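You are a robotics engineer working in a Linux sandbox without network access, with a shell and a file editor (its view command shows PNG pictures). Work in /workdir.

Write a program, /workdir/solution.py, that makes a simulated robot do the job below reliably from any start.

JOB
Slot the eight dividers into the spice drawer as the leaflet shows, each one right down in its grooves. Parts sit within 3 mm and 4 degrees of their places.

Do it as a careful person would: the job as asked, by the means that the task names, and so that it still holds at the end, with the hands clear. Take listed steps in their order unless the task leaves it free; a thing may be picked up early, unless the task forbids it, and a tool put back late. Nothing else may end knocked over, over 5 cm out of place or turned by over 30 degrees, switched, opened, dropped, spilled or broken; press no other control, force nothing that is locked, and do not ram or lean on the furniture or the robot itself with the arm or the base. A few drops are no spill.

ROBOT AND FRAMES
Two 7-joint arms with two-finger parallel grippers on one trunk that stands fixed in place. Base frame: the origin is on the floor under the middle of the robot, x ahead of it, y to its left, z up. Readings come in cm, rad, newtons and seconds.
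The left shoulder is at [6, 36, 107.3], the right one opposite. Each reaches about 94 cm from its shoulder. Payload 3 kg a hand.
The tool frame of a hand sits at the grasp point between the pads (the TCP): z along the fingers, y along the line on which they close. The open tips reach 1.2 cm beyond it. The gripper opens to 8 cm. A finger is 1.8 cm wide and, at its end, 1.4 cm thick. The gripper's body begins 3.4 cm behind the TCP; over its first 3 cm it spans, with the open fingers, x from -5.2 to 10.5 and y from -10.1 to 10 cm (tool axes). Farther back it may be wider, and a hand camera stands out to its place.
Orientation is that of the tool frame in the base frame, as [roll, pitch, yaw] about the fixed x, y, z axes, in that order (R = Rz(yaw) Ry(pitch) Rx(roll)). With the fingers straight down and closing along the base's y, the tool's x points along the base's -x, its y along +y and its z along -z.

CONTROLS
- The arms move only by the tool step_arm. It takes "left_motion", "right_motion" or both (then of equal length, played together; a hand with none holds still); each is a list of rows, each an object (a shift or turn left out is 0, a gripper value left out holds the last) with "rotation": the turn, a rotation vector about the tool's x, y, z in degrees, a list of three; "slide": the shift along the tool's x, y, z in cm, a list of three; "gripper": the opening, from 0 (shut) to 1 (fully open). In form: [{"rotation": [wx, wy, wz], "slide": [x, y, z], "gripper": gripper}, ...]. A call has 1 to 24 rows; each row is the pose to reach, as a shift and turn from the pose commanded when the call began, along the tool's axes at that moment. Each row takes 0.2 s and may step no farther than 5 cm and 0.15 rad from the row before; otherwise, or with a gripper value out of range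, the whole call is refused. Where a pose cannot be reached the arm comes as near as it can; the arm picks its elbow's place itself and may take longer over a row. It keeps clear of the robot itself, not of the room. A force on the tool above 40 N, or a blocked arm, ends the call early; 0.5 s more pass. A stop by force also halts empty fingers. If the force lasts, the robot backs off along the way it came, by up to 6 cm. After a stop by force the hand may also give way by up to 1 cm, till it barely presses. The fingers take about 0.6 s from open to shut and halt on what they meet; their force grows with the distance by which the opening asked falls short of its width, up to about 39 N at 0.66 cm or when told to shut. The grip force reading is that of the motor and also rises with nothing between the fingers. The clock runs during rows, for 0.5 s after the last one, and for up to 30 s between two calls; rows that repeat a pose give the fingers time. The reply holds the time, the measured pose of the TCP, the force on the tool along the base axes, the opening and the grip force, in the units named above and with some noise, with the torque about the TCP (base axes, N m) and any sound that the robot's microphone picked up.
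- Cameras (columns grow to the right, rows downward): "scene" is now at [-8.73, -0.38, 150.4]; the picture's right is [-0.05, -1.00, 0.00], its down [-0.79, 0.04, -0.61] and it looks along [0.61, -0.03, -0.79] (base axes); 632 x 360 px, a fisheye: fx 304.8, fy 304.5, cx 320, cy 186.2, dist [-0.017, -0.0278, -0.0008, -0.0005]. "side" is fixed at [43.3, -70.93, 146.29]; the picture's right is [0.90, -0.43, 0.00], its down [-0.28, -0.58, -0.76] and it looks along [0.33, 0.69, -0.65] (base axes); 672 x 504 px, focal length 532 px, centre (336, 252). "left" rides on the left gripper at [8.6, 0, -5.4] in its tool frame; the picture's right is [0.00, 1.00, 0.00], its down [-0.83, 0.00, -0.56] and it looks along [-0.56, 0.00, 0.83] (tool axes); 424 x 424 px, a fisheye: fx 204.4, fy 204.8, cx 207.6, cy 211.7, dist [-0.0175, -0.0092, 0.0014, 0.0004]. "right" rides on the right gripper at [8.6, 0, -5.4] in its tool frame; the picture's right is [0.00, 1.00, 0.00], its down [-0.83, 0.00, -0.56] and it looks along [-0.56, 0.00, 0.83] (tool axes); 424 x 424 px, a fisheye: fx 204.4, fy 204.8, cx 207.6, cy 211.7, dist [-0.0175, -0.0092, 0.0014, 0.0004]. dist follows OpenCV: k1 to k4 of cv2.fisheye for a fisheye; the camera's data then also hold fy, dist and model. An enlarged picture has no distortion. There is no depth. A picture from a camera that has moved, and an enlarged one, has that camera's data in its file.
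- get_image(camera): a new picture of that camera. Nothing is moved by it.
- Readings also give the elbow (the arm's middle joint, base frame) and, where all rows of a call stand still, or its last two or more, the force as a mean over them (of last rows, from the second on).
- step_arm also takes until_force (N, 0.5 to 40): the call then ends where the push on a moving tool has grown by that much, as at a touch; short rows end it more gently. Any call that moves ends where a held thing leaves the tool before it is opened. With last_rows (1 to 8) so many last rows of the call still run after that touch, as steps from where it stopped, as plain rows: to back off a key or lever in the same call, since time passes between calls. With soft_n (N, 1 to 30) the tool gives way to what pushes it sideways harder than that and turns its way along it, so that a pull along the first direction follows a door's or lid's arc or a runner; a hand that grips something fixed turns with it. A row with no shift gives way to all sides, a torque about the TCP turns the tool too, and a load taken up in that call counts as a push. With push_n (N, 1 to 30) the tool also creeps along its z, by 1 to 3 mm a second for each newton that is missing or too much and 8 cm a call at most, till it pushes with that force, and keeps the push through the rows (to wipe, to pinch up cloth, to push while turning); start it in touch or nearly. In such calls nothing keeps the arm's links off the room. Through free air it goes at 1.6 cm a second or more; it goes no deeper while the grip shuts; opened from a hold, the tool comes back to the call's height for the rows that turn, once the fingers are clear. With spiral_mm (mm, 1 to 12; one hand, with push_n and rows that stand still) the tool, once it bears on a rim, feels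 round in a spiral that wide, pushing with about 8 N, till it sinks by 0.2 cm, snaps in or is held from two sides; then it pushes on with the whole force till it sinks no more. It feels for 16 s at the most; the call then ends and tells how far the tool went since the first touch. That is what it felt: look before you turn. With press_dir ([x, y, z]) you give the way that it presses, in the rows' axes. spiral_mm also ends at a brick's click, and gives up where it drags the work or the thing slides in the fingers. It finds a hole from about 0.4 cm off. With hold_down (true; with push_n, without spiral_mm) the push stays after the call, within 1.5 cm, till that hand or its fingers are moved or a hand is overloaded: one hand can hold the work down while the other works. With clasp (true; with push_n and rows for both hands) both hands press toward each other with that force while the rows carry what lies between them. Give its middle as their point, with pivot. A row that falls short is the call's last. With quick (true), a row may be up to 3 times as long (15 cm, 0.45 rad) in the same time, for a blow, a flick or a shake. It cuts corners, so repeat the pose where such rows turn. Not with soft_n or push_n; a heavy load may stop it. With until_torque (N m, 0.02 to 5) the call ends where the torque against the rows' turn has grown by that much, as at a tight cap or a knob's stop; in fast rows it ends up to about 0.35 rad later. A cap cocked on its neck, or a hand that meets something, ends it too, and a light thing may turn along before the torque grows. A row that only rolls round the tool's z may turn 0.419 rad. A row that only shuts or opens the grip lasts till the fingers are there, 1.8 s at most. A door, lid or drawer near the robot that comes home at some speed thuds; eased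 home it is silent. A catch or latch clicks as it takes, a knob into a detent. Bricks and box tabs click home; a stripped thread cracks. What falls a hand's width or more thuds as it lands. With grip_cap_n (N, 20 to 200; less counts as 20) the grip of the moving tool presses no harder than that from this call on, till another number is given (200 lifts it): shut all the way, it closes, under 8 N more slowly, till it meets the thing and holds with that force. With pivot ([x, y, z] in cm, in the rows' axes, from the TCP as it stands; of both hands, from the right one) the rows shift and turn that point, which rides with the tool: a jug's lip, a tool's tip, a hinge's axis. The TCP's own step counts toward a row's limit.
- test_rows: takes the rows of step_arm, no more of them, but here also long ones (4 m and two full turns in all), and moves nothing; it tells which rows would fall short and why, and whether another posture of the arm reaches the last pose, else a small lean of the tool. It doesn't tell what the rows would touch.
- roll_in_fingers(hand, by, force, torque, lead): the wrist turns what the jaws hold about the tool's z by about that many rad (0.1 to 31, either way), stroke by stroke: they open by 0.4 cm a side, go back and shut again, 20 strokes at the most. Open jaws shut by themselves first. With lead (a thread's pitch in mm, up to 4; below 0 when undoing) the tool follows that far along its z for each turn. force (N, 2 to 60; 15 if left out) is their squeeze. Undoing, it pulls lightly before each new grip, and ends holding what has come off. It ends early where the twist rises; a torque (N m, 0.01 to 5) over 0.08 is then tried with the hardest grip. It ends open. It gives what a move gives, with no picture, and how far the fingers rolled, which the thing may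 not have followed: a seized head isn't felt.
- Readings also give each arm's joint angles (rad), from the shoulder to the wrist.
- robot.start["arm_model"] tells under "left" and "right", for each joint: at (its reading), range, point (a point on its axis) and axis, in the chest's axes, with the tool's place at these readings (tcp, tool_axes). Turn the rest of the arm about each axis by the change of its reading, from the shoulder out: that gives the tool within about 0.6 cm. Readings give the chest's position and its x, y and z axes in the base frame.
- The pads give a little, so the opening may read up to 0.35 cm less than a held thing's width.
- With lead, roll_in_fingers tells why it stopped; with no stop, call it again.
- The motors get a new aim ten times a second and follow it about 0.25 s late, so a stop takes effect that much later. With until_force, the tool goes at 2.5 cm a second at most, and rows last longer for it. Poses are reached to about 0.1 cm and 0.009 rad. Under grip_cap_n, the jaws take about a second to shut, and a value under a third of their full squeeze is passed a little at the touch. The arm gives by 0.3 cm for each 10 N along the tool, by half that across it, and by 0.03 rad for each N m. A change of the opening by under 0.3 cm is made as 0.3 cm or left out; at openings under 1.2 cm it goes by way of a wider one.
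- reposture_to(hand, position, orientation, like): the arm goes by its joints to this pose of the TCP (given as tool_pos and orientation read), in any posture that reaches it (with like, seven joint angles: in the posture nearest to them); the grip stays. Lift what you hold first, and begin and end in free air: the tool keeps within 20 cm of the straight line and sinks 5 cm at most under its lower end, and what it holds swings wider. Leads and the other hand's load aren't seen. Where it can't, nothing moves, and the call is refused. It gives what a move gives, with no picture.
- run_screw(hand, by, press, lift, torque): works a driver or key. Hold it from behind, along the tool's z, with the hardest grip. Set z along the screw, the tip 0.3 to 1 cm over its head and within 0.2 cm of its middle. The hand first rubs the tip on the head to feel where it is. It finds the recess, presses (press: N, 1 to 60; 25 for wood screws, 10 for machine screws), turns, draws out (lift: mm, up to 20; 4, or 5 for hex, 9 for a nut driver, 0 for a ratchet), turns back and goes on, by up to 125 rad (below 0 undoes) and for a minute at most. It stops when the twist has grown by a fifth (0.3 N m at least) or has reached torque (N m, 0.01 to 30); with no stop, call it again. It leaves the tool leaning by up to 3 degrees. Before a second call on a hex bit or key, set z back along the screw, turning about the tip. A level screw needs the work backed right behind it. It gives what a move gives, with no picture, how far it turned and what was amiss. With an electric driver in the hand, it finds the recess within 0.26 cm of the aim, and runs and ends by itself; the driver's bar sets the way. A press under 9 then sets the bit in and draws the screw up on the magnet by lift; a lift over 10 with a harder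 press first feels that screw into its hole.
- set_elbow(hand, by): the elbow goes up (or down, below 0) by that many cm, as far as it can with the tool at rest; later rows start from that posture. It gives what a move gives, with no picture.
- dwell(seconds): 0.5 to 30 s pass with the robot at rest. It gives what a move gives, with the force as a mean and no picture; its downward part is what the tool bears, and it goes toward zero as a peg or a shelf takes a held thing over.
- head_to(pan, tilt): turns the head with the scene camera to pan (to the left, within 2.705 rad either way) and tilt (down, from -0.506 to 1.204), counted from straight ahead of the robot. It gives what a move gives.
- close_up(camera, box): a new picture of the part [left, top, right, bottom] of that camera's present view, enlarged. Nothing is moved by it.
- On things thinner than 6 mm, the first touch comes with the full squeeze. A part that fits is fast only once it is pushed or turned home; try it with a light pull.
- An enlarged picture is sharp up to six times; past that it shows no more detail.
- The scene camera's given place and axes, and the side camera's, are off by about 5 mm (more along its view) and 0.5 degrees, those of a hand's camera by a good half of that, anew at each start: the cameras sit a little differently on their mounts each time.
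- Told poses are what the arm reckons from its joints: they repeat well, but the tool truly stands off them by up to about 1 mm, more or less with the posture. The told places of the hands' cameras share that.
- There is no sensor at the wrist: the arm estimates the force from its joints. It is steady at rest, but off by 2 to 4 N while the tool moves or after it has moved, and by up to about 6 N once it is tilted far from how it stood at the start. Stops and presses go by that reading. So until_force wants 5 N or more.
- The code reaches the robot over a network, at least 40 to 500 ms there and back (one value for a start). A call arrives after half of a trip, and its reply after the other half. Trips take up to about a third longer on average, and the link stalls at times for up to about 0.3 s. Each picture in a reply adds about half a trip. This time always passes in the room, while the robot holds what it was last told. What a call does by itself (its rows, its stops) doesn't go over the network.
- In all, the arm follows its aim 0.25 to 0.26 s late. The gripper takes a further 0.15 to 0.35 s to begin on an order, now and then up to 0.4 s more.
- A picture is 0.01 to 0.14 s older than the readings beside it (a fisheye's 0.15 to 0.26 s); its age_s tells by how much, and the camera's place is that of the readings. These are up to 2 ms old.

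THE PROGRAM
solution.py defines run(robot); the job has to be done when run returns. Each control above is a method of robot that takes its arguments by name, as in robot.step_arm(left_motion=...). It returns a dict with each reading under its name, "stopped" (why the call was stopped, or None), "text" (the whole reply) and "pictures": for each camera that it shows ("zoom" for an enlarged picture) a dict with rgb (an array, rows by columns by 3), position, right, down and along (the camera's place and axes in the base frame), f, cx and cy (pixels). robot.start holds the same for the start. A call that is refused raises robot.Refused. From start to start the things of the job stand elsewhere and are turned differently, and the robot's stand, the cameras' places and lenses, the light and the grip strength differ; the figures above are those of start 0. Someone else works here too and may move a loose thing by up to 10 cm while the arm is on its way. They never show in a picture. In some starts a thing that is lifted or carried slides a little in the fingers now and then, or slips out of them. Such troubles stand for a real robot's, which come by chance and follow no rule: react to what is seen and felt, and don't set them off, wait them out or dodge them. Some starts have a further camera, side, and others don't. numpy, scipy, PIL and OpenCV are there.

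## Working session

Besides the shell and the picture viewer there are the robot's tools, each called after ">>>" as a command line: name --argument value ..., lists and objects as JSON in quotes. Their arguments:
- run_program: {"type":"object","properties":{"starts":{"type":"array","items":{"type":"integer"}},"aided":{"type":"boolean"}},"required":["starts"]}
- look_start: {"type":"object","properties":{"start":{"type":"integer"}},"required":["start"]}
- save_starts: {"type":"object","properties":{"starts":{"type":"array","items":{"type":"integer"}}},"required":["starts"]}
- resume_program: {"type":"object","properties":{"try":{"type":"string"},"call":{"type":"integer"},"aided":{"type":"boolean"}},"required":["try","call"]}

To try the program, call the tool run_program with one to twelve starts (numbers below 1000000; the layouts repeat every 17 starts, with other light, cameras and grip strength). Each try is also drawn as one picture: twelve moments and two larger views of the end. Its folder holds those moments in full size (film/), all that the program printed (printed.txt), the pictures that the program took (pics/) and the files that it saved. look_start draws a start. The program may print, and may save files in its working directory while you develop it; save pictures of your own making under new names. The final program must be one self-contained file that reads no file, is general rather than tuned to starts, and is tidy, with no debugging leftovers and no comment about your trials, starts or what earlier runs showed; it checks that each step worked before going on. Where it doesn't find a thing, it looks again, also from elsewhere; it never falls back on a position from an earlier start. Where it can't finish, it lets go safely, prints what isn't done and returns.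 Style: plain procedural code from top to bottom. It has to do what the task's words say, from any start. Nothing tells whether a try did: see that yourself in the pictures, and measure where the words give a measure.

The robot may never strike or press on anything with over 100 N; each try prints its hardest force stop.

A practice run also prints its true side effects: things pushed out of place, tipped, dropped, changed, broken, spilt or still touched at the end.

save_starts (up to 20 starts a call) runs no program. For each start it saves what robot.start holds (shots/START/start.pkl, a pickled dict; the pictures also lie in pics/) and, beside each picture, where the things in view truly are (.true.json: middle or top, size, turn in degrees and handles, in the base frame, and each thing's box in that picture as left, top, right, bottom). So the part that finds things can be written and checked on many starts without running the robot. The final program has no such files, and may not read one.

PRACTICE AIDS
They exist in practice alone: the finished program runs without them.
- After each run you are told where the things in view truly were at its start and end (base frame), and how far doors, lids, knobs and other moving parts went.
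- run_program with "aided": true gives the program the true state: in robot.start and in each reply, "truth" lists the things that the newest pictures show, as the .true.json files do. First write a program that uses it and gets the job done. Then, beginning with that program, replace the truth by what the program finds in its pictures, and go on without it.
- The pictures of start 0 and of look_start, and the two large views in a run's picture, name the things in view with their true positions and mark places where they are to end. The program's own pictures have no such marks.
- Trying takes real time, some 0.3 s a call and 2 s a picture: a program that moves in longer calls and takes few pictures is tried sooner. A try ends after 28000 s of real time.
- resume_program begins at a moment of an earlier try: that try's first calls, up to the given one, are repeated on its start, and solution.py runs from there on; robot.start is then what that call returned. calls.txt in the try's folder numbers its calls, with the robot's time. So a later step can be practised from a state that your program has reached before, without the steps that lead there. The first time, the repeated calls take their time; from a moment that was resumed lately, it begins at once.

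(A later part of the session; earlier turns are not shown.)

```bash
cd /workdir && cat src/10_head.py src/20_shapes.py src/40_robot.py
```

```text
"""Slot the eight dividers into the spice drawer as its leaflet shows.

The drawer, the two stands and the dividers are found by fitting their shapes to the edges in the pictures.
The drawer is drawn into reach, the dividers go in in the leaflet's order (long, cross, short), each is
checked in its place, and the drawer is slid back. Lengths are in cm, poses are 4 x 4 matrices in the base frame.
"""
import itertools

import cv2
import numpy as np
from numpy.linalg import inv, norm
from scipy.ndimage import gaussian_filter1d, maximum_filter1d
from scipy.spatial.transform import Rotation

# The furniture and the parts. The drawer's frame lies on the table under the middle of its inside, with x to the
# right as seen from its front. A divider's frame lies in the middle of its top edge, with x along it.
TABLE = 74.0
FLOOR, RIM, PANEL, BASE = 0.8, 6.0, 6.8, 0.9
HALF_WIDE, HALF_DEEP = 17.0, 11.6
COLUMNS, ROWS = 5.6 * np.arange(-2, 3), np.array([-3.8, 3.8])
HEIGHT, THICK, GROOVE, CHAMFER, CORNER = 5.0, 0.6, 0.66, 0.15, 0.2
TOP = FLOOR + HEIGHT
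LENGTH = {"long": 33.9, "cross": 23.1, "short": 9.3}
SLOTS = {"long": COLUMNS, "cross": ROWS, "short": np.array([3.1])}
LANES = (-6.75, -2.25, 2.25, 6.75)

# The four ways round in which a divider has the same outline but for its slots.
FLIPS = [np.array([[x, 0, 0, 0], [0, x * z, 0, 0], [0, 0, z, (z - 1) * HEIGHT / 2], [0, 0, 0, 1]])
         for z in (1, -1) for x in (1, -1)]

# The leaflet: kind, place and heading in the drawer of each divider, step by step.
LEAFLET = ([("long", 0.0, y, 0) for y in ROWS]
           + [("cross", COLUMNS[i], 0.0, 90) for i in (0, 1, 2, 4)]
           + [("short", COLUMNS[3], 6.9, -90), ("short", COLUMNS[3], -6.9, 90)])

# Where a divider may be held, counted from its middle toward the hand's camera, with the drawback of each spot,
# and how far under its top edge the grasp point lies.
HOLDS = {"long": ((2.8, 0), (8.4, 0.5), (-2.8, 0.5), (14, 5)), "cross": ((5.7, 0), (7.5, 0.7), (9.5, 2.5), (2.2, 5)),
         "short": ((0, 0), (1.4, 1.5), (2.6, 7))}
BITE = 0.9

# Where a divider that lies flat may be taken across its height.
FLAT_HOLDS = {"long": (2.8, 8.4, 13, 15.8), "cross": (1.5, 5.7, 8, 10.4), "short": (2.2, 3.7)}

# The robot. SIDE is +1 for the left arm, and DOWN is the tool with its fingers down and its camera toward -x.
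SIDE = {"left": 1, "right": -1}
DOWN = np.diag([-1.0, 1.0, -1.0, 1.0])

# What the faces are made of, and their tones (log brightness, warmth, greenness) when upright and when level.
WOOD, FELT, GREEN, BAMBOO, DARK, STEEL, SHADE, DESK, HAND, SLOT, BLOCK = range(11)
TONE = np.array([[[4.42, 0.79, 0.03], [4.88, 0.65, 0.07]], [[4.30, 0.03, 0.03]] * 2, [[4.30, 0.44, 0.30]] * 2,
                 [[4.45, 0.78, 0.14], [5.10, 0.57, 0.125]], [[3.90, 0.76, 0.01], [4.40, 0.68, 0.0]],
                 [[4.90, 0.10, 0.03]] * 2, [[3.70, 0.70, 0.02]] * 2, [[4.75, 0.65, 0.04]] * 2, [[5.0, 0.0, 0.0]] * 2,
                 [[3.90, 0.78, 0.14]] * 2, [[3.89, 0.77, 0.04], [4.70, 0.71, 0.05]]])
TONE_SPREAD = np.array([0.3, 0.12, 0.04])
TO_TONE = np.array([[1 / 3, 1.0, -0.5], [1 / 3, 0.0, 1.0], [1 / 3, -1.0, -0.5]])

# How far a fit may move a thing along and about its own axes (cm, rad), as standard deviations.
ON_TABLE = np.array([3.0, 3.0, 0.08, 0.002, 0.002, 0.2])
ROUGHLY_ON_TABLE = np.array([3.0, 3.0, 0.3, 0.006, 0.006, 0.2])
IN_LANE = np.array([0.5, 0.08, 0.03, 0.03, 0.002, 0.008])
IN_GROOVES = np.array([0.05, 0.03, 0.5, 0.002, 0.03, 0.002])
IN_FINGERS = np.array([1.0, 0.1, 0.3, 0.001, 0.05, 0.005])
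LOOSE = np.array([0.5, 0.5, 0.5, 0.1, 0.1, 0.1])
CAMERA_PLAY = np.array([0.3, 0.3, 0.3, 0.006, 0.006, 0.006])
import pickle  # DBG
LOG, KEPT = open('log.txt', 'w'), []  # DBG
def log(*a): LOG.write(' '.join(map(str, a)) + '\n'); LOG.flush()  # DBG
def say(p): return '(%.2f %.2f %.2f | %.2f %.2f %.2f)' % (*p[:3, 3], *Rotation.from_matrix(p[:3, :3]).as_euler('xyz', degrees=True)[::-1])  # DBG
def keep(pic): KEPT.append(pic); pic['n'] = len(KEPT) - 1  # DBG
def note(name, **what):  # DBG
    light = lambda p: {k: (v.astype(np.uint8) if k == 'rgb' else v) for k, v in p.items()}  # DBG
    what['pics'] = [light(p) for p in what.get('pics', [])]  # DBG
    pickle.dump(what, open('n%03d_%s.pkl' % (len(KEPT), name), 'wb'))  # DBG


# ---------------------------------------------------------------- poses

def frame(x=0.0, y=0.0, z=0.0, yaw=0.0, pitch=0.0, roll=0.0):
    """The pose at this place, turned by these angles in degrees."""
    pose = np.eye(4)
    pose[:3, :3] = Rotation.from_euler("xyz", [roll, pitch, yaw], degrees=True).as_matrix()
    pose[:3, 3] = x, y, z
    return pose


def nudge(step):
    """The pose given by a shift and a rotation vector."""
    pose = np.eye(4)
    pose[:3, :3] = Rotation.from_rotvec(step[3:]).as_matrix()
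    pose[:3, 3] = step[:3]
    return pose


def step_between(start, end):
    """The shift and rotation vector, along the first pose's axes, that lead to the second."""
    change = inv(start) @ end
    return np.append(change[:3, 3], Rotation.from_matrix(change[:3, :3]).as_rotvec())


def place(pose, points):
    return np.asarray(points, float) @ pose[:3, :3].T + pose[:3, 3]


def raised(pose, by):
    return frame(z=by) @ pose


def yaw_of(pose):
    return np.degrees(np.arctan2(pose[1, 0], pose[0, 0]))


def levelled(pose, z=TABLE):
    return frame(pose[0, 3], pose[1, 3], z, yaw_of(pose))


def wrapped(angle):
    return (angle + 180) % 360 - 180


def unit(vectors):
    return vectors / np.maximum(norm(vectors, axis=-1, keepdims=True), 1e-9)


# ---------------------------------------------------------------- shapes

def board(axis, along, across, height, stuff, chamfers=(0, 0, 0, 0), ends=None):
    """An upright convex board that runs along x (axis 0) or y; its chamfers go round from the first low corner."""
    (a, b), (near, far), (low, high), c = sorted(along), sorted(across), height, chamfers
    ring = [(a, low + c[0]), (a + c[0], low), (b - c[1], low), (b, low + c[1]),
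            (b, high - c[2]), (b - c[2], high), (a + c[3], high), (a, high - c[3])]
    ring = np.array([p for p, q in zip(ring, ring[1:] + ring[:1]) if p != q], float)
    order = [axis, 1 - axis, 2]
    front, back = (np.insert(ring, 1, side, axis=1)[:, order] for side in (near, far))
    run = unit(np.roll(ring, -1, 0) - ring)
    normals = np.vstack([np.column_stack([run[:, 1], 0 * run[:, 0], -run[:, 0]]), [[0, -1, 0], [0, 1, 0]]])[:, order]
    planes = np.column_stack([normals, np.append((normals[:-2] * front).sum(1), [-near, far])])
    pairs = (front, np.roll(front, -1, 0)), (back, np.roll(back, -1, 0)), (front, back)
    faces = np.where(abs(normals[:, axis]) > 0.9, stuff if ends is None else ends, stuff)
    return np.resize(planes, (10, 4)), np.resize(faces, 10), np.concatenate([np.stack(p, 1) for p in pairs])


def thing(kind, boards, pose=None):
    """A rigid thing made of boards; its pose is None as long as it has not been found."""
    planes, faces, edges = zip(*boards)
    corners = np.concatenate(edges).reshape(-1, 3)
    return {"kind": kind, "pose": pose, "planes": np.array(planes, np.float32), "faces": np.array(faces),
            "edges": np.concatenate(edges), "low": corners.min(0), "high": corners.max(0)}


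def pieces(half, gaps):
    """The stretches that are left of a length when grooves are cut at these places."""
    return list(zip([-half, *(gaps + GROOVE / 2)], [*(gaps - GROOVE / 2), half]))


def make_drawer():
    boards = [board(0, (-HALF_WIDE, HALF_WIDE), (-HALF_DEEP, HALF_DEEP), (0, FLOOR), FELT),
              board(0, (-18.8, 18.8), (-13.99, -12.4), (0, PANEL), WOOD),
              board(0, (-18.8, 18.8), (-14.0, -13.99), (0, PANEL), GREEN),
              board(0, (-5.95, 5.95), (-16.2, -15.5), (3.35, 4.05), STEEL)]
    walls = (0, HALF_WIDE, HALF_DEEP, COLUMNS), (1, HALF_DEEP - 0.4, HALF_WIDE, ROWS)
    for side, (axis, half, out, grooves) in itertools.product((-1, 1), walls):
        boards.append(board(axis, (-half - 0.8, half + 0.8), (side * out, side * (out + 0.8)), (0, RIM), WOOD))
        boards.append(board(axis, (1 - half, half - 1), (side * out, side * (out - 0.004)), (0, RIM - 0.01), SHADE))
        boards += [board(axis, piece, (side * out, side * (out - 0.4)), (FLOOR, RIM), WOOD,
                         (0, 0, CHAMFER, CHAMFER), SHADE) for piece in pieces(half, grooves)]
    return thing("drawer", boards)


def make_divider(kind):
    across, boards = (-THICK / 2, THICK / 2), []
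    for i, piece in enumerate(pieces(LENGTH[kind] / 2, SLOTS[kind])):
        first, last = CORNER * (i == 0), CORNER * (i == len(SLOTS[kind]))
        chamfers = (first, last, last or CHAMFER, first or CHAMFER)
        chamfers = chamfers if kind == "long" else chamfers[::-1]
        boards.append(board(0, piece, across, (-HEIGHT, 0), BAMBOO, chamfers, SLOT if kind == "long" else None))
    bridge = (-HEIGHT, -HEIGHT / 2) if kind == "long" else (-HEIGHT / 2, 0)
    boards += [board(0, (x - GROOVE / 2, x + GROOVE / 2), across, bridge, BAMBOO) for x in SLOTS[kind]]
    return thing(kind, boards)


def make_stand(half, blocks):
    boards = [board(0, (-8.95, 8.95), (-half, half), (0, BASE), DARK)]
    for x, y, side in itertools.product(LANES, blocks, (-1, 1)):
        boards.append(board(1, (y - 1.08, y + 1.08), (x + side * 0.41, x + side * 1.26), (BASE, 2.5), BLOCK))
    return thing("stand", boards)


def make_hand(pose, opening):
    """A generous outline of the gripper: what lies behind it in a picture is not used."""
    boards = [board(0, (-2.6, 2.6), (-10.3, 10.3), (-12, -3.2), HAND)]
    for side in (-1, 1):
        inner = side * opening / 2
        boards.append(board(0, (-1.15, 1.15), (inner, inner + side * 1.9), (-1.2, 1.5), HAND))
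        boards.append(board(0, (-1.3, 1.3), (inner + side * 0.5, inner + side * 3.1), (-3.3, -0.3), HAND))
    return thing("hand", boards, pose)


def handle(pose):
    """A thing without edges: at the head of a group, it gives the axes along and about which the group is moved."""
    return {"pose": pose, "edges": np.zeros((0, 2, 3))}


def corners_of(item, pose=None):
    """The eight corners of the box round a thing."""
    return place(item["pose"] if pose is None else pose, list(itertools.product(*zip(item["low"], item["high"]))))


def centre_of(item):
    return corners_of(item).mean(0)


def apart(item, pose):
    """How far the farthest corner of a thing is from where it would be at this pose."""
    return norm(corners_of(item) - corners_of(item, pose), axis=1).max()


def but(part, things):
    return [item for item in things if item is not part]


def move_together(group, pose):
    """Gives the first thing of the group this pose and takes the others along."""
    change = pose @ inv(group[0]["pose"])
    for item in group:
        item["pose"] = change @ item["pose"]


# ---------------------------------------------------------------- the robot

class Trouble(Exception):
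    """A step did not go as planned."""


def pose_in(reading, hand):
    roll, pitch, yaw = np.degrees(reading[hand + "_orientation"])
    return frame(*reading[hand + "_tool_pos"], yaw, pitch, roll)


def tool(job, hand):
    return pose_in(job["now"], hand)


def opening(job, hand):
    return job["now"][hand + "_gripper_width"]


def twist(job, hand, poses):
    """The tool's heading in degrees, and how far that lies from the middle of the range of the last joint."""
    out = poses[..., :2, 3] - job["shoulder"][hand][:2]
    middle = np.degrees(np.arctan2(out[..., 1], out[..., 0])) - 45 * SIDE[hand]
    off = wrapped(np.degrees(np.arctan2(-poses[..., 0, 1], poses[..., 1, 1])) - middle)
    return middle + off, off


def margin(job, hand, poses):
    """How much nearer than its utmost reach the arm has these tool poses, in cm."""
    back = poses[..., :3, 3] - 20.7 * poses[..., :3, 2] - job["shoulder"][hand]
    along = (back * poses[..., :3, 2]).sum(-1)
    spare = 71.9 - np.hypot(along, np.sqrt((back ** 2).sum(-1) - along ** 2) - 8.8)
    return np.minimum(spare, (156 - abs(twist(job, hand, poses)[1])) / 3)


def rows_to(job, hand, goal, pace):
    """Rows along the straight way to a pose, eased at both ends and turning the way that the wrist allows."""
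    start = tool(job, hand)
    turn = twist(job, hand, goal)[0] - twist(job, hand, start)[0]
    rest = step_between(np.eye(4), goal @ frame(yaw=turn) @ inv(start))[3:]
    shift = goal[:3, 3] - start[:3, 3]
    count = int(np.ceil(1.5 * max(norm(shift) / pace, (abs(np.radians(turn)) + norm(rest)) / 0.14, 0.1)))
    rows = []
    for t in np.arange(1, min(count, 22) + 1) / count:
        t = t * t * (3 - 2 * t)
        pose = nudge(np.append([0, 0, 0], t * rest)) @ start @ frame(yaw=-t * turn)
        pose[:3, 3] = start[:3, 3] + t * shift
        step = step_between(start, pose)
        rows.append({"slide": step[:3].tolist(), "rotation": np.degrees(step[3:]).tolist()})
    return rows, count <= 22


def move(job, hand, goal, pace=4.8, grip=None, rest=0, **limits):
    """Takes the tool to a pose, at most so many cm a row; tells whether it went all the way without a stop."""
    for _ in range(5):
        rows, last = rows_to(job, hand, goal, pace)
        rows += rows[-1:] * (rest * last)
        if grip is not None:
            rows[0] = dict(rows[0], gripper=grip)
        job["now"] = job["robot"].step_arm(**{hand + "_motion": rows}, **limits)
        log('  move', hand, say(goal @ DOWN), 'err', np.round(step_between(goal, tool(job, hand)) * [1, 1, 1, 100, 100, 100], 2), job['now'][hand + '_force'], job['now'][hand + '_moment'], opening(job, hand), job['now'][hand + '_finger_force'], 'J', np.round(job['now'][hand + '_joint angles'][:3], 1), 'T', job['now']['time'], job['now']['stopped'], job['now']['text'][-200:] if 'thud' in job['now']['text'] or 'sound' in job['now']['text'] else '')  # DBG
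        if job["now"]["stopped"] or last:
            break
    return not job["now"]["stopped"]


def go(job, hand, goal, **how):
    """A move through free air, which must arrive."""
    free = move(job, hand, goal, **how)
    off = step_between(goal, tool(job, hand))
    if not free or norm(off[:3]) > 1 or norm(off[3:]) > 0.05:
        raise Trouble(f"the {hand} hand did not get where it was sent")


def settle(job, hand, goal):
    """Corrects the tool's pose until its readings agree closely with the goal."""
    for _ in range(3):
        off = step_between(goal, tool(job, hand))
        if norm(off[:2]) < 0.05 and abs(off[2]) < 0.12 and abs(off[3:]).max() < 0.0045:
            break
        go(job, hand, goal)


def press_down(job, hand, goal):
    """Lowers the tool toward a pose until something bears it; past a mere brush it goes on in a short, slow step."""
    free = job["now"][hand + "_force"][2]
    for _ in range(4):
        if move(job, hand, goal, pace=0.5, until_force=7, rest=2):
            break
        above = tool(job, hand)[2, 3] - goal[2, 3]
        go(job, hand, raised(tool(job, hand), -np.clip(above, 0, 0.3)), pace=0.1, rest=2)
        if above < 0.5 or job["now"][hand + "_force"][2] - free > 6:
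            break


def set_grip(job, hand, width):
    job["now"] = job["robot"].step_arm(**{hand + "_motion": [{"gripper": width / 8}]})
    log('  grip', hand, opening(job, hand), job['now'][hand + '_finger_force'], job['now'][hand + '_force'], job['now']['stopped'])  # DBG


def free_hands(job):
    return [hand for hand in SIDE if not job["held"] or job["held"]["hand"] != hand]


def other(hand):
    return "left" if hand == "right" else "right"


def lift_clear(job, hand):
    """Takes a hand straight up until it, and a divider in it, pass over everything."""
    lowest = tool(job, hand)[2, 3] - 4.1
    if hand not in free_hands(job):
        lowest = min(lowest, corners_of(job["held"]["part"], tool(job, hand) @ inv(job["held"]["grip"]))[:, 2].min())
    if lowest < TABLE + 9:
        move(job, hand, raised(tool(job, hand), TABLE + 9.8 - lowest), pace=2.5)


def let_go(job, hand):
    """Opens the fingers a little and draws them straight back."""
    set_grip(job, hand, min(opening(job, hand) + 1.2, 8))
    move(job, hand, tool(job, hand) @ frame(z=-5), pace=2.5)


def park(job, hand):
    """Takes a hand up and aside, out of the head's sight line and of the other arm's way."""
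    aside = frame(52, 46 * SIDE[hand], 108) @ DOWN
    if norm(tool(job, hand)[:3, 3] - aside[:3, 3]) > 2:
        lift_clear(job, hand)
        move(job, hand, aside)


def use(job, hand):
    """Clears the other arm out of this one's way, and unwinds this one if its shoulder has swung round."""
    park(job, other(hand))
    joints = hand + "_joint angles"
    if hand in free_hands(job) and max(abs(job["now"][joints][i]) for i in (0, 2)) > 1.5:
        park(job, hand)
        log('unwind', hand, job['now'][joints])  # DBG
        job["now"] = job["robot"].reposture_to(hand=hand, position=job["now"][hand + "_tool_pos"],
                                               orientation=job["now"][hand + "_orientation"],
                                               like=job["robot"].start[joints])


def picture(job, camera, within=None, points=None):
    """A new picture: the camera's whole view, or the part of an earlier one round these points, enlarged."""
    if within is None:
        reply = job["robot"].get_image(camera=camera)
        pic = dict(reply["pictures"][camera])
        pic['truth'] = reply.get('truth')  # DBG
    else:
        pixels, size = project(within, points), np.array(within["rgb"].shape[1::-1])
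        half = np.clip(np.ptp(pixels, axis=0) / 2, size[0] / 12, size / 2)
        middle = np.clip((pixels.min(0) + pixels.max(0)) / 2, half, size - half)
        box = np.append(middle - half, middle + half).astype(int).tolist()
        pic = dict(job["robot"].close_up(camera=camera, box=box)["pictures"]["zoom"])
    pic["rgb"], pic["eye"] = np.asarray(pic["rgb"], np.float32), np.eye(4)
    pic["eye"][:3] = np.column_stack([pic[name] for name in ("right", "down", "along", "position")])
    pic["hands"] = [make_hand(tool(job, hand), opening(job, hand)) for hand in SIDE]
    if camera in SIDE:
        pic["tool"] = tool(job, camera)
        pic["eye"] = pic["tool"] @ job["mount"][camera] @ inv(pic["tool"]) @ pic["eye"]
    keep(pic)  # DBG
    return pic
```

```bash
cd /workdir && cat src/50_plan.py
```

```text
# ---------------------------------------------------------------- planning

def seat(drawer_pose, slot):
    """The pose of the divider that stands right down in this place of the leaflet."""
    _, x, y, heading = slot
    return drawer_pose @ frame(x, y, TOP, heading)


def seats(drawer_pose, slot):
    """The ways round in which a divider fits its place."""
    return [seat(drawer_pose, slot) @ frame(yaw=turn) for turn in ((0,) if slot[0] == "short" else (0, 180))]


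def grips(kind):
    """Tool poses on a divider's top edge that leave the fingers room in the drawer, and how awkward each is."""
    poses, costs = [], []
    for (back, cost), heading, lean in itertools.product(HOLDS[kind], (0, 180), (0, 7, -7, 14, -14)):
        pose = frame(yaw=heading) @ frame(-back, 0, -BITE, pitch=-lean) @ DOWN
        if min(abs(pose[0, 3] - SLOTS[kind])) > 1.5:
            poses.append(pose)
            costs.append(cost + abs(lean) / 7)
    return np.array(poses), np.array(costs)


def ease_of(job, hand, poses):
    """How well the arm reaches these poses and the places right above them."""
    spare = np.minimum(margin(job, hand, poses), margin(job, hand, raised(poses, 10)))
    return np.where(spare < 0.7, spare - 100, np.minimum(spare, 2.5) * 2 + np.minimum(spare, 5) / 2)


def best_ways(job, part, slot, drawer_poses):
    """For each pose of the drawer: the ease of the best way to take a divider to its place, and that way."""
    held = job["held"] if job["held"] and job["held"]["part"] is part else None
    poses, costs = (held["grip"][None], 0) if held else grips(part["kind"])
    if job["loose"] and not held:
        costs = costs + 15 * ~has_room(*ground_round(job, part, job["loose"]), part["pose"] @ poses, THICK + 1.6)
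    ways, ease = [], []
    for hand in [held["hand"]] if held else SIDE:
        taking = np.inf if held else ease_of(job, hand, part["pose"] @ poses)
        for goal in seats(np.eye(4), slot):
            ease.append(np.minimum(taking, ease_of(job, hand, drawer_poses[:, None] @ (goal @ poses))) - costs)
            ways += [(hand, grip, goal) for grip in poses]
    ease = np.hstack(ease)
    return ease.max(1), [ways[i] for i in ease.argmax(1)]


def best_way(job, part, slot):
    """With the drawer where it is: the ease, the hand, its grip and the divider's pose in the drawer."""
    [ease], [way] = best_ways(job, part, slot, job["drawer"][0]["pose"][None])
    return ease, *way


def gap(item, poses, others):
    """The least distance, seen from above, between a thing at each of these poses and the other things."""
    own = corners_of(item, np.eye(4)) @ poses[:, :2, :3].transpose(0, 2, 1) + poses[:, None, :2, 3]
    least = np.full(len(poses), np.inf)
    for obstacle in others:
        its_axes = np.broadcast_to(levelled(obstacle["pose"])[:2, :2], (len(poses), 2, 2))
        axes = np.concatenate([poses[:, :2, :2], its_axes], axis=2)
        mine, theirs = own @ axes, corners_of(obstacle)[:, :2] @ axes
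        least = np.minimum(least, np.maximum(mine.min(1) - theirs.max(1), theirs.min(1) - mine.max(1)).max(1))
    return least


def standing(job):
    """All that is known to stand on the table beside the drawer."""
    return [item for group in job["stands"] for item in group]


def eases(job, slots, drawer_poses):
    """For each of these places and each pose of the drawer: how easily a divider of its kind is put in."""
    parts = [job["held"]["part"]] if job["held"] else standing(job)
    return np.array([np.max([best_ways(job, part, slot, drawer_poses)[0] for part in parts
                             if part["kind"] == slot[0]], axis=0) for slot in slots])


def worst_ease(job, slots, drawer_poses):
    return eases(job, slots, drawer_poses).min(0)


def slides(job, item, others, foot, slack):
    """The poses to which a thing can be slid, clear of the others but for the slack and with its foot (half length and
    breadth) on the table, and the effort of each."""
    start = levelled(item["pose"])
    rear = max(corners_of(job["drawer"][0], job["home"])[:, 0].max(), corners_of(item, start)[:, 0].max())
    shifts = np.array(list(itertools.product(np.arange(-24, 25, 1.5), range(-12, 13, 1), range(-30, 31, 5))))
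    for share in (1, 0.25, 0.5, 0.75, 1):
        poses = np.tile(start, (len(shifts), 1, 1))
        poses[:, :3, :3] = start[:3, :3] @ Rotation.from_rotvec(share * np.radians(shifts) * [0, 0, 1]).as_matrix()
        poses[:, :2, 3] += share * shifts[:, :2]
        fine = (poses[:, 0, :3] @ corners_of(item, np.eye(4)).T).max(1) + poses[:, 0, 3] < rear + 0.01
        fine &= poses[:, 0, 3] - abs(poses[:, 0, :2]) @ foot >= job["edge"]
        for obstacle in others:
            fine &= gap(item, poses, [obstacle]) > min(gap(item, start[None], [obstacle])[0], 1.2) - slack
        fine |= ~shifts.any(1)
        shifts, poses = shifts[fine], poses[fine]
    return poses, abs(shifts) @ [0.03, 0.06, 0.06]


def drawer_slides(job):
    return slides(job, job["drawer"][0], standing(job) + job["loose"], (12, 10), 0.01)


def drawer_spot(job, slots):
    """The pose to which the drawer can be slid and at which these places are easiest to reach, and that ease."""
    poses, efforts = drawer_slides(job)
    ease = eases(job, slots, poses)
    best = np.argmax(ease.min(0) + ease.mean(0) - efforts)
    log('spot', say(poses[best]), np.round(ease[:, best], 1), len(poses), 'now', eases(job, slots, levelled(job['drawer'][0]['pose'])[None])[:, 0].round(1))  # DBG
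    return poses[best], ease[:, best].min()


def wall_grip(job, goal):
    """The hand and its pose on a wall of the drawer that reach well and slide it to a pose with the least twisting."""
    across = (-14.2, -8.4, -2.8, 2.8, 8.4, 14.2)
    walls = [(x, -12.6, 0, 2.8) for x in across] + [(x, 11.8, 0, 1.2) for x in across]
    walls += [(x, y, 90, 1.2) for x in (-17.2, 17.2) for y in (-7.6, 0, 7.6)]
    ends, options = np.array([levelled(job["drawer"][0]["pose"]), goal]), []
    right, back, turning = unit(step_between(*ends)[[0, 1, 5]] * [1, 1, 13])
    for hand, (x, y, heading, width), turn, lean in itertools.product(free_hands(job), walls, (0, 180), (0, 8, -8)):
        grip = frame(x, y, RIM - 0.1, heading + turn) @ frame(pitch=-lean) @ DOWN
        fingers = thing("fingers", [board(0, (-1, 1), (-width / 2 - 3, width / 2 + 3), (0, 1), HAND)])
        room = gap(fingers, ends @ grip, standing(job) + job["loose"]).min()
        if room > 0.3 and np.ptp(twist(job, hand, ends @ grip)[0]) < 120:
            twisting, leading = abs(13 * turning - x * back + (y + 2) * right), x * right + (y + 2) * back
            ease = ease_of(job, hand, ends @ grip).min() - abs(lean) / 4 - 0.5 * twisting + 0.1 * leading
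            options.append((ease, hand, grip, width))
    ease, hand, grip, width = max(options, key=lambda option: option[0], default=(-100, None, None, None))
    if ease < -50:
        raise Trouble("the drawer is out of reach")
    return hand, grip, width


def hand_blocks(width):
    """The low and high corners of fingertip, finger, palm and camera, on one side of a hand that is this far open."""
    return np.array([[(-0.9, width / 2 - 0.7, -1), (0.9, width / 2 + 1.4, 1.2)],
                     [(-1.2, width / 2, -3.3), (1.2, width / 2 + 2.6, -1)],
                     [(-2.6, 0, -12), (2.6, 10.1, -3.2)], [(-6.5, 0, -12), (10.5, 2, -4.4)]])


def lattice(blocks, pitch):
    """Points all through these blocks and through their mirror images across y."""
    ticks = [[np.linspace(a, b, 1 + int(np.ceil((b - a) / pitch))) for a, b in zip(*block)] for block in blocks]
    points = np.array([point for axes in ticks for point in itertools.product(*axes)])
    return np.vstack([points, points * [1, -1, 1]])


def clearance(blocks, poses, points):
    """How far each block of a hand, at each of these poses, is from each point."""
    local = (points - poses[:, None, :3, 3]) @ poses[:, :3, :3]
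    local[..., 1] = abs(local[..., 1])
    return np.array([norm(local - local.clip(low, high), axis=2) for low, high in blocks])


def flat_grips(kind):
    """Tool poses that take a divider across its height, and how awkward each is."""
    leans = (0, 12, -12, 24, -24, 36, -36, 50, -50, 66, -66, 82, -82)
    options = list(itertools.product(FLAT_HOLDS[kind], (-1, 1), (-90, 90), (0, 180), leans, (1.2, 1.02, 0.4, -0.2)))
    poses = np.array([frame(end * x, 0, -HEIGHT / 2, roll=face) @ frame(0, 0, 0, heading, lean) @ frame(z=back) @ DOWN
                      for x, end, face, heading, lean, back in options])
    edge = lattice([[(-LENGTH[kind] / 2, 0.075, 0), (LENGTH[kind] / 2, 0.225, 0)]], 0.16)
    distances = clearance(hand_blocks(HEIGHT), poses, edge)
    touch = (distances[0] == 0).sum(1) * 0.15 * 0.16
    costs = np.array([4 + x / 6 + abs(lean) / 12 for x, _, _, _, lean, _ in options]) - 2 * np.minimum(touch, 1.1)
    fine = (touch > 0.55) & (distances[2:].min((0, 2)) > 0.6)
    return poses[fine], costs[fine]


def width_of(grip):
    return HEIGHT if abs(grip[2, 1]) > 0.7 else THICK


def ground_round(job, part, scene, beside=0.2):
    """A grid round a divider, and how high the things of the scene stand on its points or so near beside them."""
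    grid = plan_grid(*(centre_of(part)[:2] + np.array([[-36], [36]])).T, TABLE, 0.2)
    return grid, cv2.dilate(heights(scene, job["edge"], grid), np.ones((3, 3)), iterations=round(beside / 0.2))


def has_room(grid, ground, poses, width):
    """Whether the hand, this far open, comes down to each of these poses clear of the ground's heights."""
    soles, fine = hand_blocks(width), poses[:, 2, 2] < -0.64
    soles[:, 0, 2] = soles[:, 1, 2]
    for back in (0, 2, 4.5, 7):
        points = (lattice(soles, 0.6) - [0, 0, back]) @ poses[fine, :3, :3].transpose(0, 2, 1) + poses[fine, None, :3, 3]
        fine[fine] = (points[..., 2] - read_off(ground, grid, points) > -0.03).all(1)
    return fine


def placing(job, hand, poses, slot):
    """How easily this hand gets a divider that it holds at each of these poses into its place."""
    return ease_of(job, hand, np.array(seats(job["drawer"][0]["pose"], slot))[:, None] @ poses).max(0).clip(-10)


def meeting(job, giver, grip, slot):
    """How a divider that is held across its height is best passed on over the drawer, both hands leaning toward each
    other: the ease of it, the other hand's grip and the divider's pose."""
    taker, (poses, costs), options = other(giver), grips(slot[0]), []
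    room = clearance(hand_blocks(3), poses, place(grip, lattice(hand_blocks(HEIGHT), 2))).min((0, 2))
    merits = placing(job, taker, poses, slot) - costs + np.interp(room, (0, 0.6, 0.9, 4), (-200, -70, -8, -5))
    spots = np.array(list(itertools.product((12, 9, 6), (0, 15, -15, 30, -30))))
    places = np.array([frame(job["edge"] + x, 0, TABLE + 22, yaw) for x, yaw in spots])
    for then, merit in zip(poses, merits):
        up, left, turn = -unit(then[:3, 2] + grip[:3, 2]), SIDE[giver] * unit(then[:3, 2] - grip[:3, 2]), np.eye(4)
        turn[:3, :3] = np.cross(left, up), left, up
        meetings = raised(places @ turn, LENGTH[slot[0]] / 2 * abs(up[0]))
        ease = np.minimum(ease_of(job, giver, meetings @ grip), ease_of(job, taker, meetings @ then)).clip(None, 5)
        ease += abs(spots - spots[0]) @ [-0.3, -0.1]
        options.append((merit + ease.max(), then, meetings[ease.argmax()]))
    return max(options, key=lambda option: option[0])


def pick_up_ways(job, part, slot, scene):
    """The ways to take a loose divider, best first: the hand, its grip and how far it stands askew to that grip."""
    (grid, ground), options = ground_round(job, part, but(part, scene)), []
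    for (poses, costs), sink, tilt in ((grips(part["kind"]), 0, 14), (flat_grips(part["kind"]), 0.3, 8)):
        for roll in (0, -1, 1, -2, 2):
            askew = frame(z=sink * abs(roll), roll=tilt * roll)
            room = has_room(grid, ground, part["pose"] @ poses @ askew, width_of(poses[0]) + 1.6)
            for hand in SIDE:
                ease = ease_of(job, hand, part["pose"] @ poses @ askew) - costs - 2 * abs(roll)
                options += [(ease[i], hand, poses[i], askew) for i in np.flatnonzero(room & (ease > -50))]
    ways = []
    for ease, hand, grip, askew in sorted(options, key=lambda option: -option[0])[:200]:
        upright = width_of(grip) == THICK
        ease += placing(job, hand, grip[None], slot)[0] if upright else meeting(job, hand, grip, slot)[0]
        if ease > -50:
            ways.append((ease + job["chance"].normal(0, 0.2 * job["mishaps"]), hand, grip, askew))
    ways.sort(key=lambda way: -way[0])
    log('pick_up_way', len(options), len(ways), [(round(o[0], 1), o[1], say(o[2]), say(o[3])) for o in ways[:1]])  # DBG
    return [way[1:] for way in ways]


def drag_way(job, part, scene):
    """How a divider that lies flat is best dragged to where a hand reaches its near end and fits round it: the hand,
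    and its poses with the fingertips on the divider's face at the start and at the end. None if nothing is gained."""
    half, middle, heading = LENGTH[part["kind"]] / 2, centre_of(part), yaw_of(part["pose"])
    if abs(part["pose"][2, 1]) < 0.9 or middle[2] > TABLE + 1.6:
        return None
    start = frame(*middle[:2], TABLE, heading + 180 * (abs(heading) < 90))
    plate = thing("plate", [board(0, (-half, half), (-HEIGHT / 2, HEIGHT / 2), (0, THICK), BAMBOO)], start)
    poses, efforts = slides(job, plate, scene, (half / 4 + 2.5, 2.5), 0.6)
    near_ends = poses @ frame(x=half - 1.5)
    reach = np.max([margin(job, hand, near_ends @ frame(yaw=180, pitch=-24) @ DOWN) for hand in SIDE], axis=0)
    merits = np.minimum(gap(make_hand(None, HEIGHT), near_ends, scene), reach - 3).clip(None, 1.5) - efforts / 2
    grid, ground = ground_round(job, part, scene, 0.6)
    for best in np.argsort(-merits)[:(merits > merits[efforts.argmin()] + 0.5).sum()][:400:25]:
        path = np.array([start @ nudge(share * step_between(start, poses[best])) for share in np.linspace(0, 1, 7)])
        options = []
        for hand, near, turn, lean in itertools.product(SIDE, (0, half / 2 - 2.3), (-90, 90), range(-40, 41, 10)):
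            presses = path @ frame(near, 0, middle[2] - TABLE + 1.5, turn, lean) @ DOWN
            ease = ease_of(job, hand, presses).min() - abs(lean) / 5 - near / 4
            if ease > -50 and np.ptp(twist(job, hand, presses)[0]) < 90 and has_room(grid, ground, presses, 6).all():
                options.append((ease, hand, presses[0], presses[-1]))
        if options:
            log('drag_way', say(start), say(poses[best]), round(merits[efforts.argmin()], 1), round(merits[best], 1), len(options))  # DBG
            return max(options, key=lambda option: option[0])[1:]
    return None
```

```bash
cd /workdir && sed -n 1,270p src/60_job.py
```

```text
# ---------------------------------------------------------------- finding the things

def begin(robot):
    """All that the program keeps track of. A group is a piece of furniture and the dividers that stand in it."""
    start, stands = robot.start, []
    for kinds, half, blocks in ((("long", "short") * 2, 11.3, (-8.4, -2.2, 2.2, 8.4)), (("cross",) * 4, 11, (-7, 7))):
        parts = [dict(make_divider(kind), pose=frame(x, 0, BASE + HEIGHT, -90)) for kind, x in zip(kinds, LANES)]
        stands.append([dict(make_stand(half, blocks), pose=np.eye(4))] + parts)
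    chest = np.array(start["chest position"]), np.array(start["chest axes"])
    return {"robot": robot, "now": start, "drawer": [dict(make_drawer(), pose=np.eye(4))], "stands": stands,
            "held": None, "loose": [], "mount": {hand: np.eye(4) for hand in SIDE}, "chance": np.random.default_rng(0),
            "shoulder": {hand: chest[0] + start["arm_model"][hand]["point"][0] @ chest[1] for hand in SIDE}}


def everything(job):
    return job["drawer"] + standing(job) + job["loose"] + ([job["held"]["part"]] if job["held"] else [])


def group_of(job, part):
    return next(group for group in [job["drawer"]] + job["stands"] if any(item is part for item in group))


def regroup(job, part, into):
    """Takes a divider off the list that it is on, or out of the hand, and adds it to another list."""
    for group in [job["drawer"], job["loose"]] + job["stands"]:
        group[:] = but(part, group)
    job["held"] = None
    into.append(part)


def over(job, hand, point, height, heading=0):
    """The upright tool pose at this height over the table that is as near to a point as the arm likes."""
    out = point[:2] - job["shoulder"][hand][:2]
    return frame(*(job["shoulder"][hand][:2] + unit(out) * min(norm(out), 73)), TABLE + height, heading) @ DOWN


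def find(job, group, spots, within):
    """Searches for a group round these spots: with the head's camera and, if that fails, with a hand's from above."""
    others = [item for rest in [job["drawer"]] + job["stands"] if rest is not group for item in rest]
    for hand in SIDE:
        park(job, hand)
    job["robot"].head_to(pan=0, tilt=0.62)
    job["now"] = job["robot"].dwell(seconds=0.5)
    table = np.array([[x, y, TABLE + 3] for x in (50, 108) for y in (-66, 66)])
    pic = picture(job, "scene", picture(job, "scene"), table)
    share = search(pic, group, others, spots, within)
    log('find', group[0]['kind'], say(group[0]['pose']), round(share, 2))  # DBG
    note('find', pics=[pic], scene=everything(job), group=group)  # DBG
    for spot in spots:
        if share < 0.5:
            hand = max(free_hands(job), key=lambda name: SIDE[name] * spot[1])
            use(job, hand)
            go(job, hand, over(job, hand, np.array(spot), 30), rest=2)
            share = search(picture(job, hand), group, others, [spot], within)
            log('find by hand', group[0]['kind'], say(group[0]['pose']), round(share, 2))  # DBG
    if share < 0.5:
        raise Trouble(f"the {group[0]['kind']} was not found")


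def locate(job, pics, group, play=ON_TABLE):
    """Measures where a group is from a hand's pictures; if it is not about where it was, it is searched for anew."""
    before = levelled(group[0]["pose"])
    tried = [(fit(pics, group, everything(job), play, before), group[0]["pose"])]
    if tried[0][0] < 0.65:
        move_together(group, before)
        sweep(pics, group, everything(job), (4, 4, 0, 0, 0, 0.1), 0.3)
        sweep(pics, group, everything(job), (1, 1, 0, 0, 0, 0.04), 0.1)
        tried.append((fit(pics, group, everything(job), play, reaches=(6, 4, 3, 2, 2)), group[0]["pose"]))
    share, pose = max(tried, key=lambda trial: trial[0])
    move_together(group, pose)
    log('locate', group[0]['kind'], say(group[0]['pose']), round(share, 2), np.round(step_between(before, group[0]['pose']) * [1, 1, 1, 100, 100, 100], 2))  # DBG
    note('locate', pics=pics, scene=everything(job), group=group)  # DBG
    if share < (0.4 if apart(group[0], before) < 1.5 else 0.6):
        move_together(group, before)
        find(job, group, [before[:2, 3]], 14)
        raise Trouble(f"the {group[0]['kind']} was not where it had been")


def look_over(job, hand, group):
    """Measures a group from above."""
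    use(job, hand)
    go(job, hand, over(job, hand, group[0]["pose"][:3, 3], 20), rest=2)
    pic = picture(job, hand)
    locate(job, [pic], group, ROUGHLY_ON_TABLE)
    return pic


def calibrate(job, hand):
    """Measures how the hand's camera sits on its mount, from views of the drawer from three sides."""
    drawer, lens = job["drawer"], frame(8.6, 0, -5.4)
    pics = [look_over(job, hand, drawer)]
    for heading in (-55, -110):
        go(job, hand, over(job, hand, drawer[0]["pose"][:3, 3], 15, heading * SIDE[hand]), rest=2)
        pics.append(picture(job, hand))
    anchor, play, told = levelled(drawer[0]["pose"]), np.append(ON_TABLE, CAMERA_PLAY), job["mount"][hand]
    mount = told
    for reach in (9, 6, 4, 3, 2, 2):
        seen = [(pic, find_edges(pic, marks, reach)) for pic, marks in outlines(pics, drawer, everything(job))]
        pose = drawer[0]["pose"]
        lever = np.vstack([np.hstack([leverage(m, pose), -leverage(m, pic["tool"] @ mount @ lens)]) for pic, m in seen])
        strayed = np.append(step_between(anchor, pose), step_between(lens, mount @ lens))
        step = solve(lever, *joined([marks for _, marks in seen]), strayed, play)
        move_together(drawer, pose @ nudge(step[:6]))
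        old, mount = mount, mount @ lens @ nudge(step[6:]) @ inv(lens)
        for pic in pics:
            pic["eye"] = pic["tool"] @ mount @ inv(pic["tool"] @ old) @ pic["eye"]
    log('calibrate', hand, np.round(step_between(lens, mount @ lens) * [1, 1, 1, 100, 100, 100], 2), say(drawer[0]['pose']), [round(float(support([p], drawer, everything(job))), 2) for p in pics])  # DBG
    note('calibrate', pics=pics, scene=everything(job), group=drawer)  # DBG
    if min(support([pic], drawer, everything(job)) for pic in pics) < 0.5:
        raise Trouble(f"the views of the {hand} hand's camera do not agree")
    job["mount"][hand] = mount


def find_table_edge(job, hand):
    """Measures how near the robot the table ends."""
    nearest, y = corners_of(job["drawer"][0])[:, 0].min(), job["drawer"][0]["pose"][1, 3]
    for back in (0, 8):
        go(job, hand, over(job, hand, np.array([nearest + 2 - back, y]), 28), rest=2)
        job["edge"], strength = table_edge(picture(job, hand), nearest + 3)
        log('edge', job['edge'], strength)  # DBG
        if strength > 0.2:
            return
    raise Trouble("the table's edge was not found")


def examine(job, part, slot):
    """Measures how a divider stands in its lane or its grooves, from above and beside the spot where it is held."""
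    group, (_, hand, grip, _) = group_of(job, part), best_way(job, part, slot)
    views = [raised(part["pose"] @ grip, 8) @ frame(y=aside) for aside in (-7, 7)]
    use(job, hand)
    go(job, hand, max(views, key=lambda view: margin(job, hand, view)), grip=0.35, rest=2)
    pics = [picture(job, hand)]
    locate(job, pics, group)
    if part["kind"] == "short":
        pics.append(picture(job, hand, pics[0], corners_of(part)))
    before = part['pose']  # DBG
    if group is job["drawer"]:
        share = fit(pics, [part], everything(job), IN_GROOVES)
    else:
        guesses = [(part["pose"], [], 0), (part["pose"], [(2, 0.3, 0, 0, 0, 0)], 0.03)]
        share = best_fit(pics, [part], everything(job), IN_LANE, guesses)
        turn_right_way(pics[-1:], part, [np.eye(4), frame(yaw=180)], 1.0)
    log('part', part['kind'], round(share, 2), np.round(step_between(before, part['pose']) * [1, 1, 1, 100, 100, 100], 2))  # DBG
    note('part', pics=pics, scene=everything(job), group=[part], before=before)  # DBG
    if share < 0.55:
        regroup(job, part, job["loose"])
        raise Trouble(f"a {part['kind']} divider is not where it should stand")


def look_for(job, part):
    """Finds a loose divider from three sides round its last pose; returns the pictures, or none if it is not seen."""
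    last = part["pose"]
    for spread in (1, 4):
        spot = last[:3, 3] + job["chance"].normal(0, spread, 3)
        hand = max(SIDE, key=lambda name: margin(job, name, frame(*spot[:2], TABLE) @ DOWN))
        use(job, hand)
        middle, pics = job["chance"].uniform(-20, 20) - twist(job, hand, frame(*spot) @ DOWN)[1], []
        for heading in middle + np.array([110, 0, -110]) * SIDE[hand]:
            go(job, hand, over(job, hand, place(frame(*spot, heading), [-5, 0, 0]), 22, heading), grip=0.35, rest=2)
            pics.append(picture(job, hand))
        note('loose', pics=pics, scene=but(part, everything(job)), group=[part])  # DBG
        share = fit_loose(pics, part, but(part, everything(job)), job["edge"], job["chance"])
        log('loose', part['kind'], round(share, 2), say(part['pose'] @ frame(z=-2.5)), [(t['centre'], t['yaw'], t.get('tilt')) for t in sorted(pics[1]['truth'] or [], key=lambda t: norm(place(part['pose'], [0, 0, -2.5]) - t['centre']))[:1]])  # DBG
        if share > 0.45:
            return pics
        part["pose"] = levelled(last, 0)
    return []


def look_at_work(job):
    """Measures the drawer, and how the divider sits in the fingers, in the same pictures; tells how far it had slid."""
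    hand, part, grip = (job["held"][name] for name in ("hand", "part", "grip"))
    before = part["pose"] = tool(job, hand) @ inv(grip)
    whole = picture(job, hand)
    near = [place(tool(job, hand), [[low, -2, 0], [high, 2, 0]]) for low, high in ((-3, 4.5), (4, 10))]
    pics = [whole] + [picture(job, hand, whole, points) for points in near]
    locate(job, pics, job["drawer"])
    before = part["pose"] = tool(job, hand) @ inv(grip)
    share = fit_held(pics, part, everything(job))
    log('held', part['kind'], round(share, 2), np.round(step_between(before, part['pose']) * [1, 1, 1, 100, 100, 100], 2), 'in drawer', say(inv(job['drawer'][0]['pose']) @ part['pose']))  # DBG
    note('held', pics=pics, scene=everything(job), group=[part], before=before)  # DBG
    if share < 0.25:
        raise Trouble("the divider in the fingers could not be made out")
    job["held"]["grip"] = inv(part["pose"]) @ tool(job, hand)
    return step_between(before, part["pose"])


# ---------------------------------------------------------------- handling

def slide_drawer(job, goal):
    """Takes the drawer by a wall, slides it over the table toward a pose and measures where it has come to."""
    drawer = job["drawer"]
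    hand, grip, width = wall_grip(job, goal)
    use(job, hand)
    go(job, hand, raised(drawer[0]["pose"] @ grip, 9), grip=(width + 2.4) / 8, rest=2)
    locate(job, [picture(job, hand)], drawer)
    go(job, hand, raised(drawer[0]["pose"] @ grip, 3))
    go(job, hand, drawer[0]["pose"] @ grip, pace=1.5, until_force=8)
    set_grip(job, hand, 0)
    if abs(opening(job, hand) - width) > 0.5:
        raise Trouble("the fingers did not close on the drawer's wall")
    grip = inv(drawer[0]["pose"]) @ tool(job, hand)
    move(job, hand, levelled(goal, drawer[0]["pose"][2, 3]) @ grip, pace=1, until_force=20)
    move_together(drawer, levelled(tool(job, hand) @ inv(grip)))
    set_grip(job, hand, width + 2)
    lift_clear(job, hand)
    look_over(job, hand, drawer)


def take(job, hand, part, grip, askew=np.eye(4)):
    """Takes a divider by its top edge or across its height."""
    width, goal = width_of(grip), part["pose"] @ grip @ askew
    go(job, hand, goal @ frame(z=-2.8), grip=(width + 1.6) / 8)
    if move(job, hand, goal, pace=1, until_force=8):
        settle(job, hand, goal)
    if norm(step_between(goal, tool(job, hand))[:3]) > 0.4:
        raise Trouble("the fingers did not get round the divider")
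    set_grip(job, hand, 0)
    if abs(opening(job, hand) - width) > 0.3:
        let_go(job, hand)
        raise Trouble("the fingers did not close on the divider")
    off = step_between(grip, inv(part["pose"]) @ tool(job, hand)) * [1, 0, 1, width == HEIGHT, 1, 0]
    regroup(job, part, [])
    job["held"] = {"hand": hand, "part": part, "grip": grip @ nudge(off), "mishaps": 0}


def lift(job):
    """Lifts the held divider clear."""
    lift_clear(job, job["held"]["hand"])
    if abs(opening(job, job["held"]["hand"]) - width_of(job["held"]["grip"])) > 0.3:
        raise Trouble("the divider slipped out of the fingers")


def take_from_stand(job, part, slot):
    """Looks at a divider in its lane and takes it."""
    examine(job, part, slot)
    _, hand, grip, _ = best_way(job, part, slot)
    use(job, hand)
    go(job, hand, raised(part["pose"] @ grip, 6), rest=2)
    locate(job, [picture(job, hand)], group_of(job, part))
    take(job, hand, part, grip)


def pick_up(job, part, slot, pics):
    """Takes a loose divider that these pictures show, after a closer look; tells whether there is a way to."""
    for _ in range(2):
        ways, before = pick_up_ways(job, part, slot, everything(job)), part["pose"]
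        if not ways:
            return False
        hand, grip, askew = ways[0]
        above = part["pose"] @ grip @ askew @ frame(z=-7)
        use(job, hand)
        lift_clear(job, hand)
        go(job, hand, raised(above, max(0, TABLE + 15 - above[2, 3])))
        go(job, hand, above, rest=2)
        pics = pics + [picture(job, hand)]
        turn_right_way(pics, part, FLIPS, 1.0)
        share = fit(pics, [part], everything(job), LOOSE)
        log('closer', round(share, 2), np.round(step_between(before, part['pose']) * [1, 1, 1, 100, 100, 100], 2))  # DBG
        note('closer', pics=pics, scene=everything(job), group=[part])  # DBG
        if share > 0.4 and apart(part, before) < 1:
            take(job, hand, part, grip, askew)
            return True
    raise Trouble(f"the views of the fallen {part['kind']} divider do not agree")


def drag(job, part, hand, start, end):
    """Presses the spread fingertips on a divider that lies flat, and drags it over the table."""
    use(job, hand)
    lift_clear(job, hand)
```

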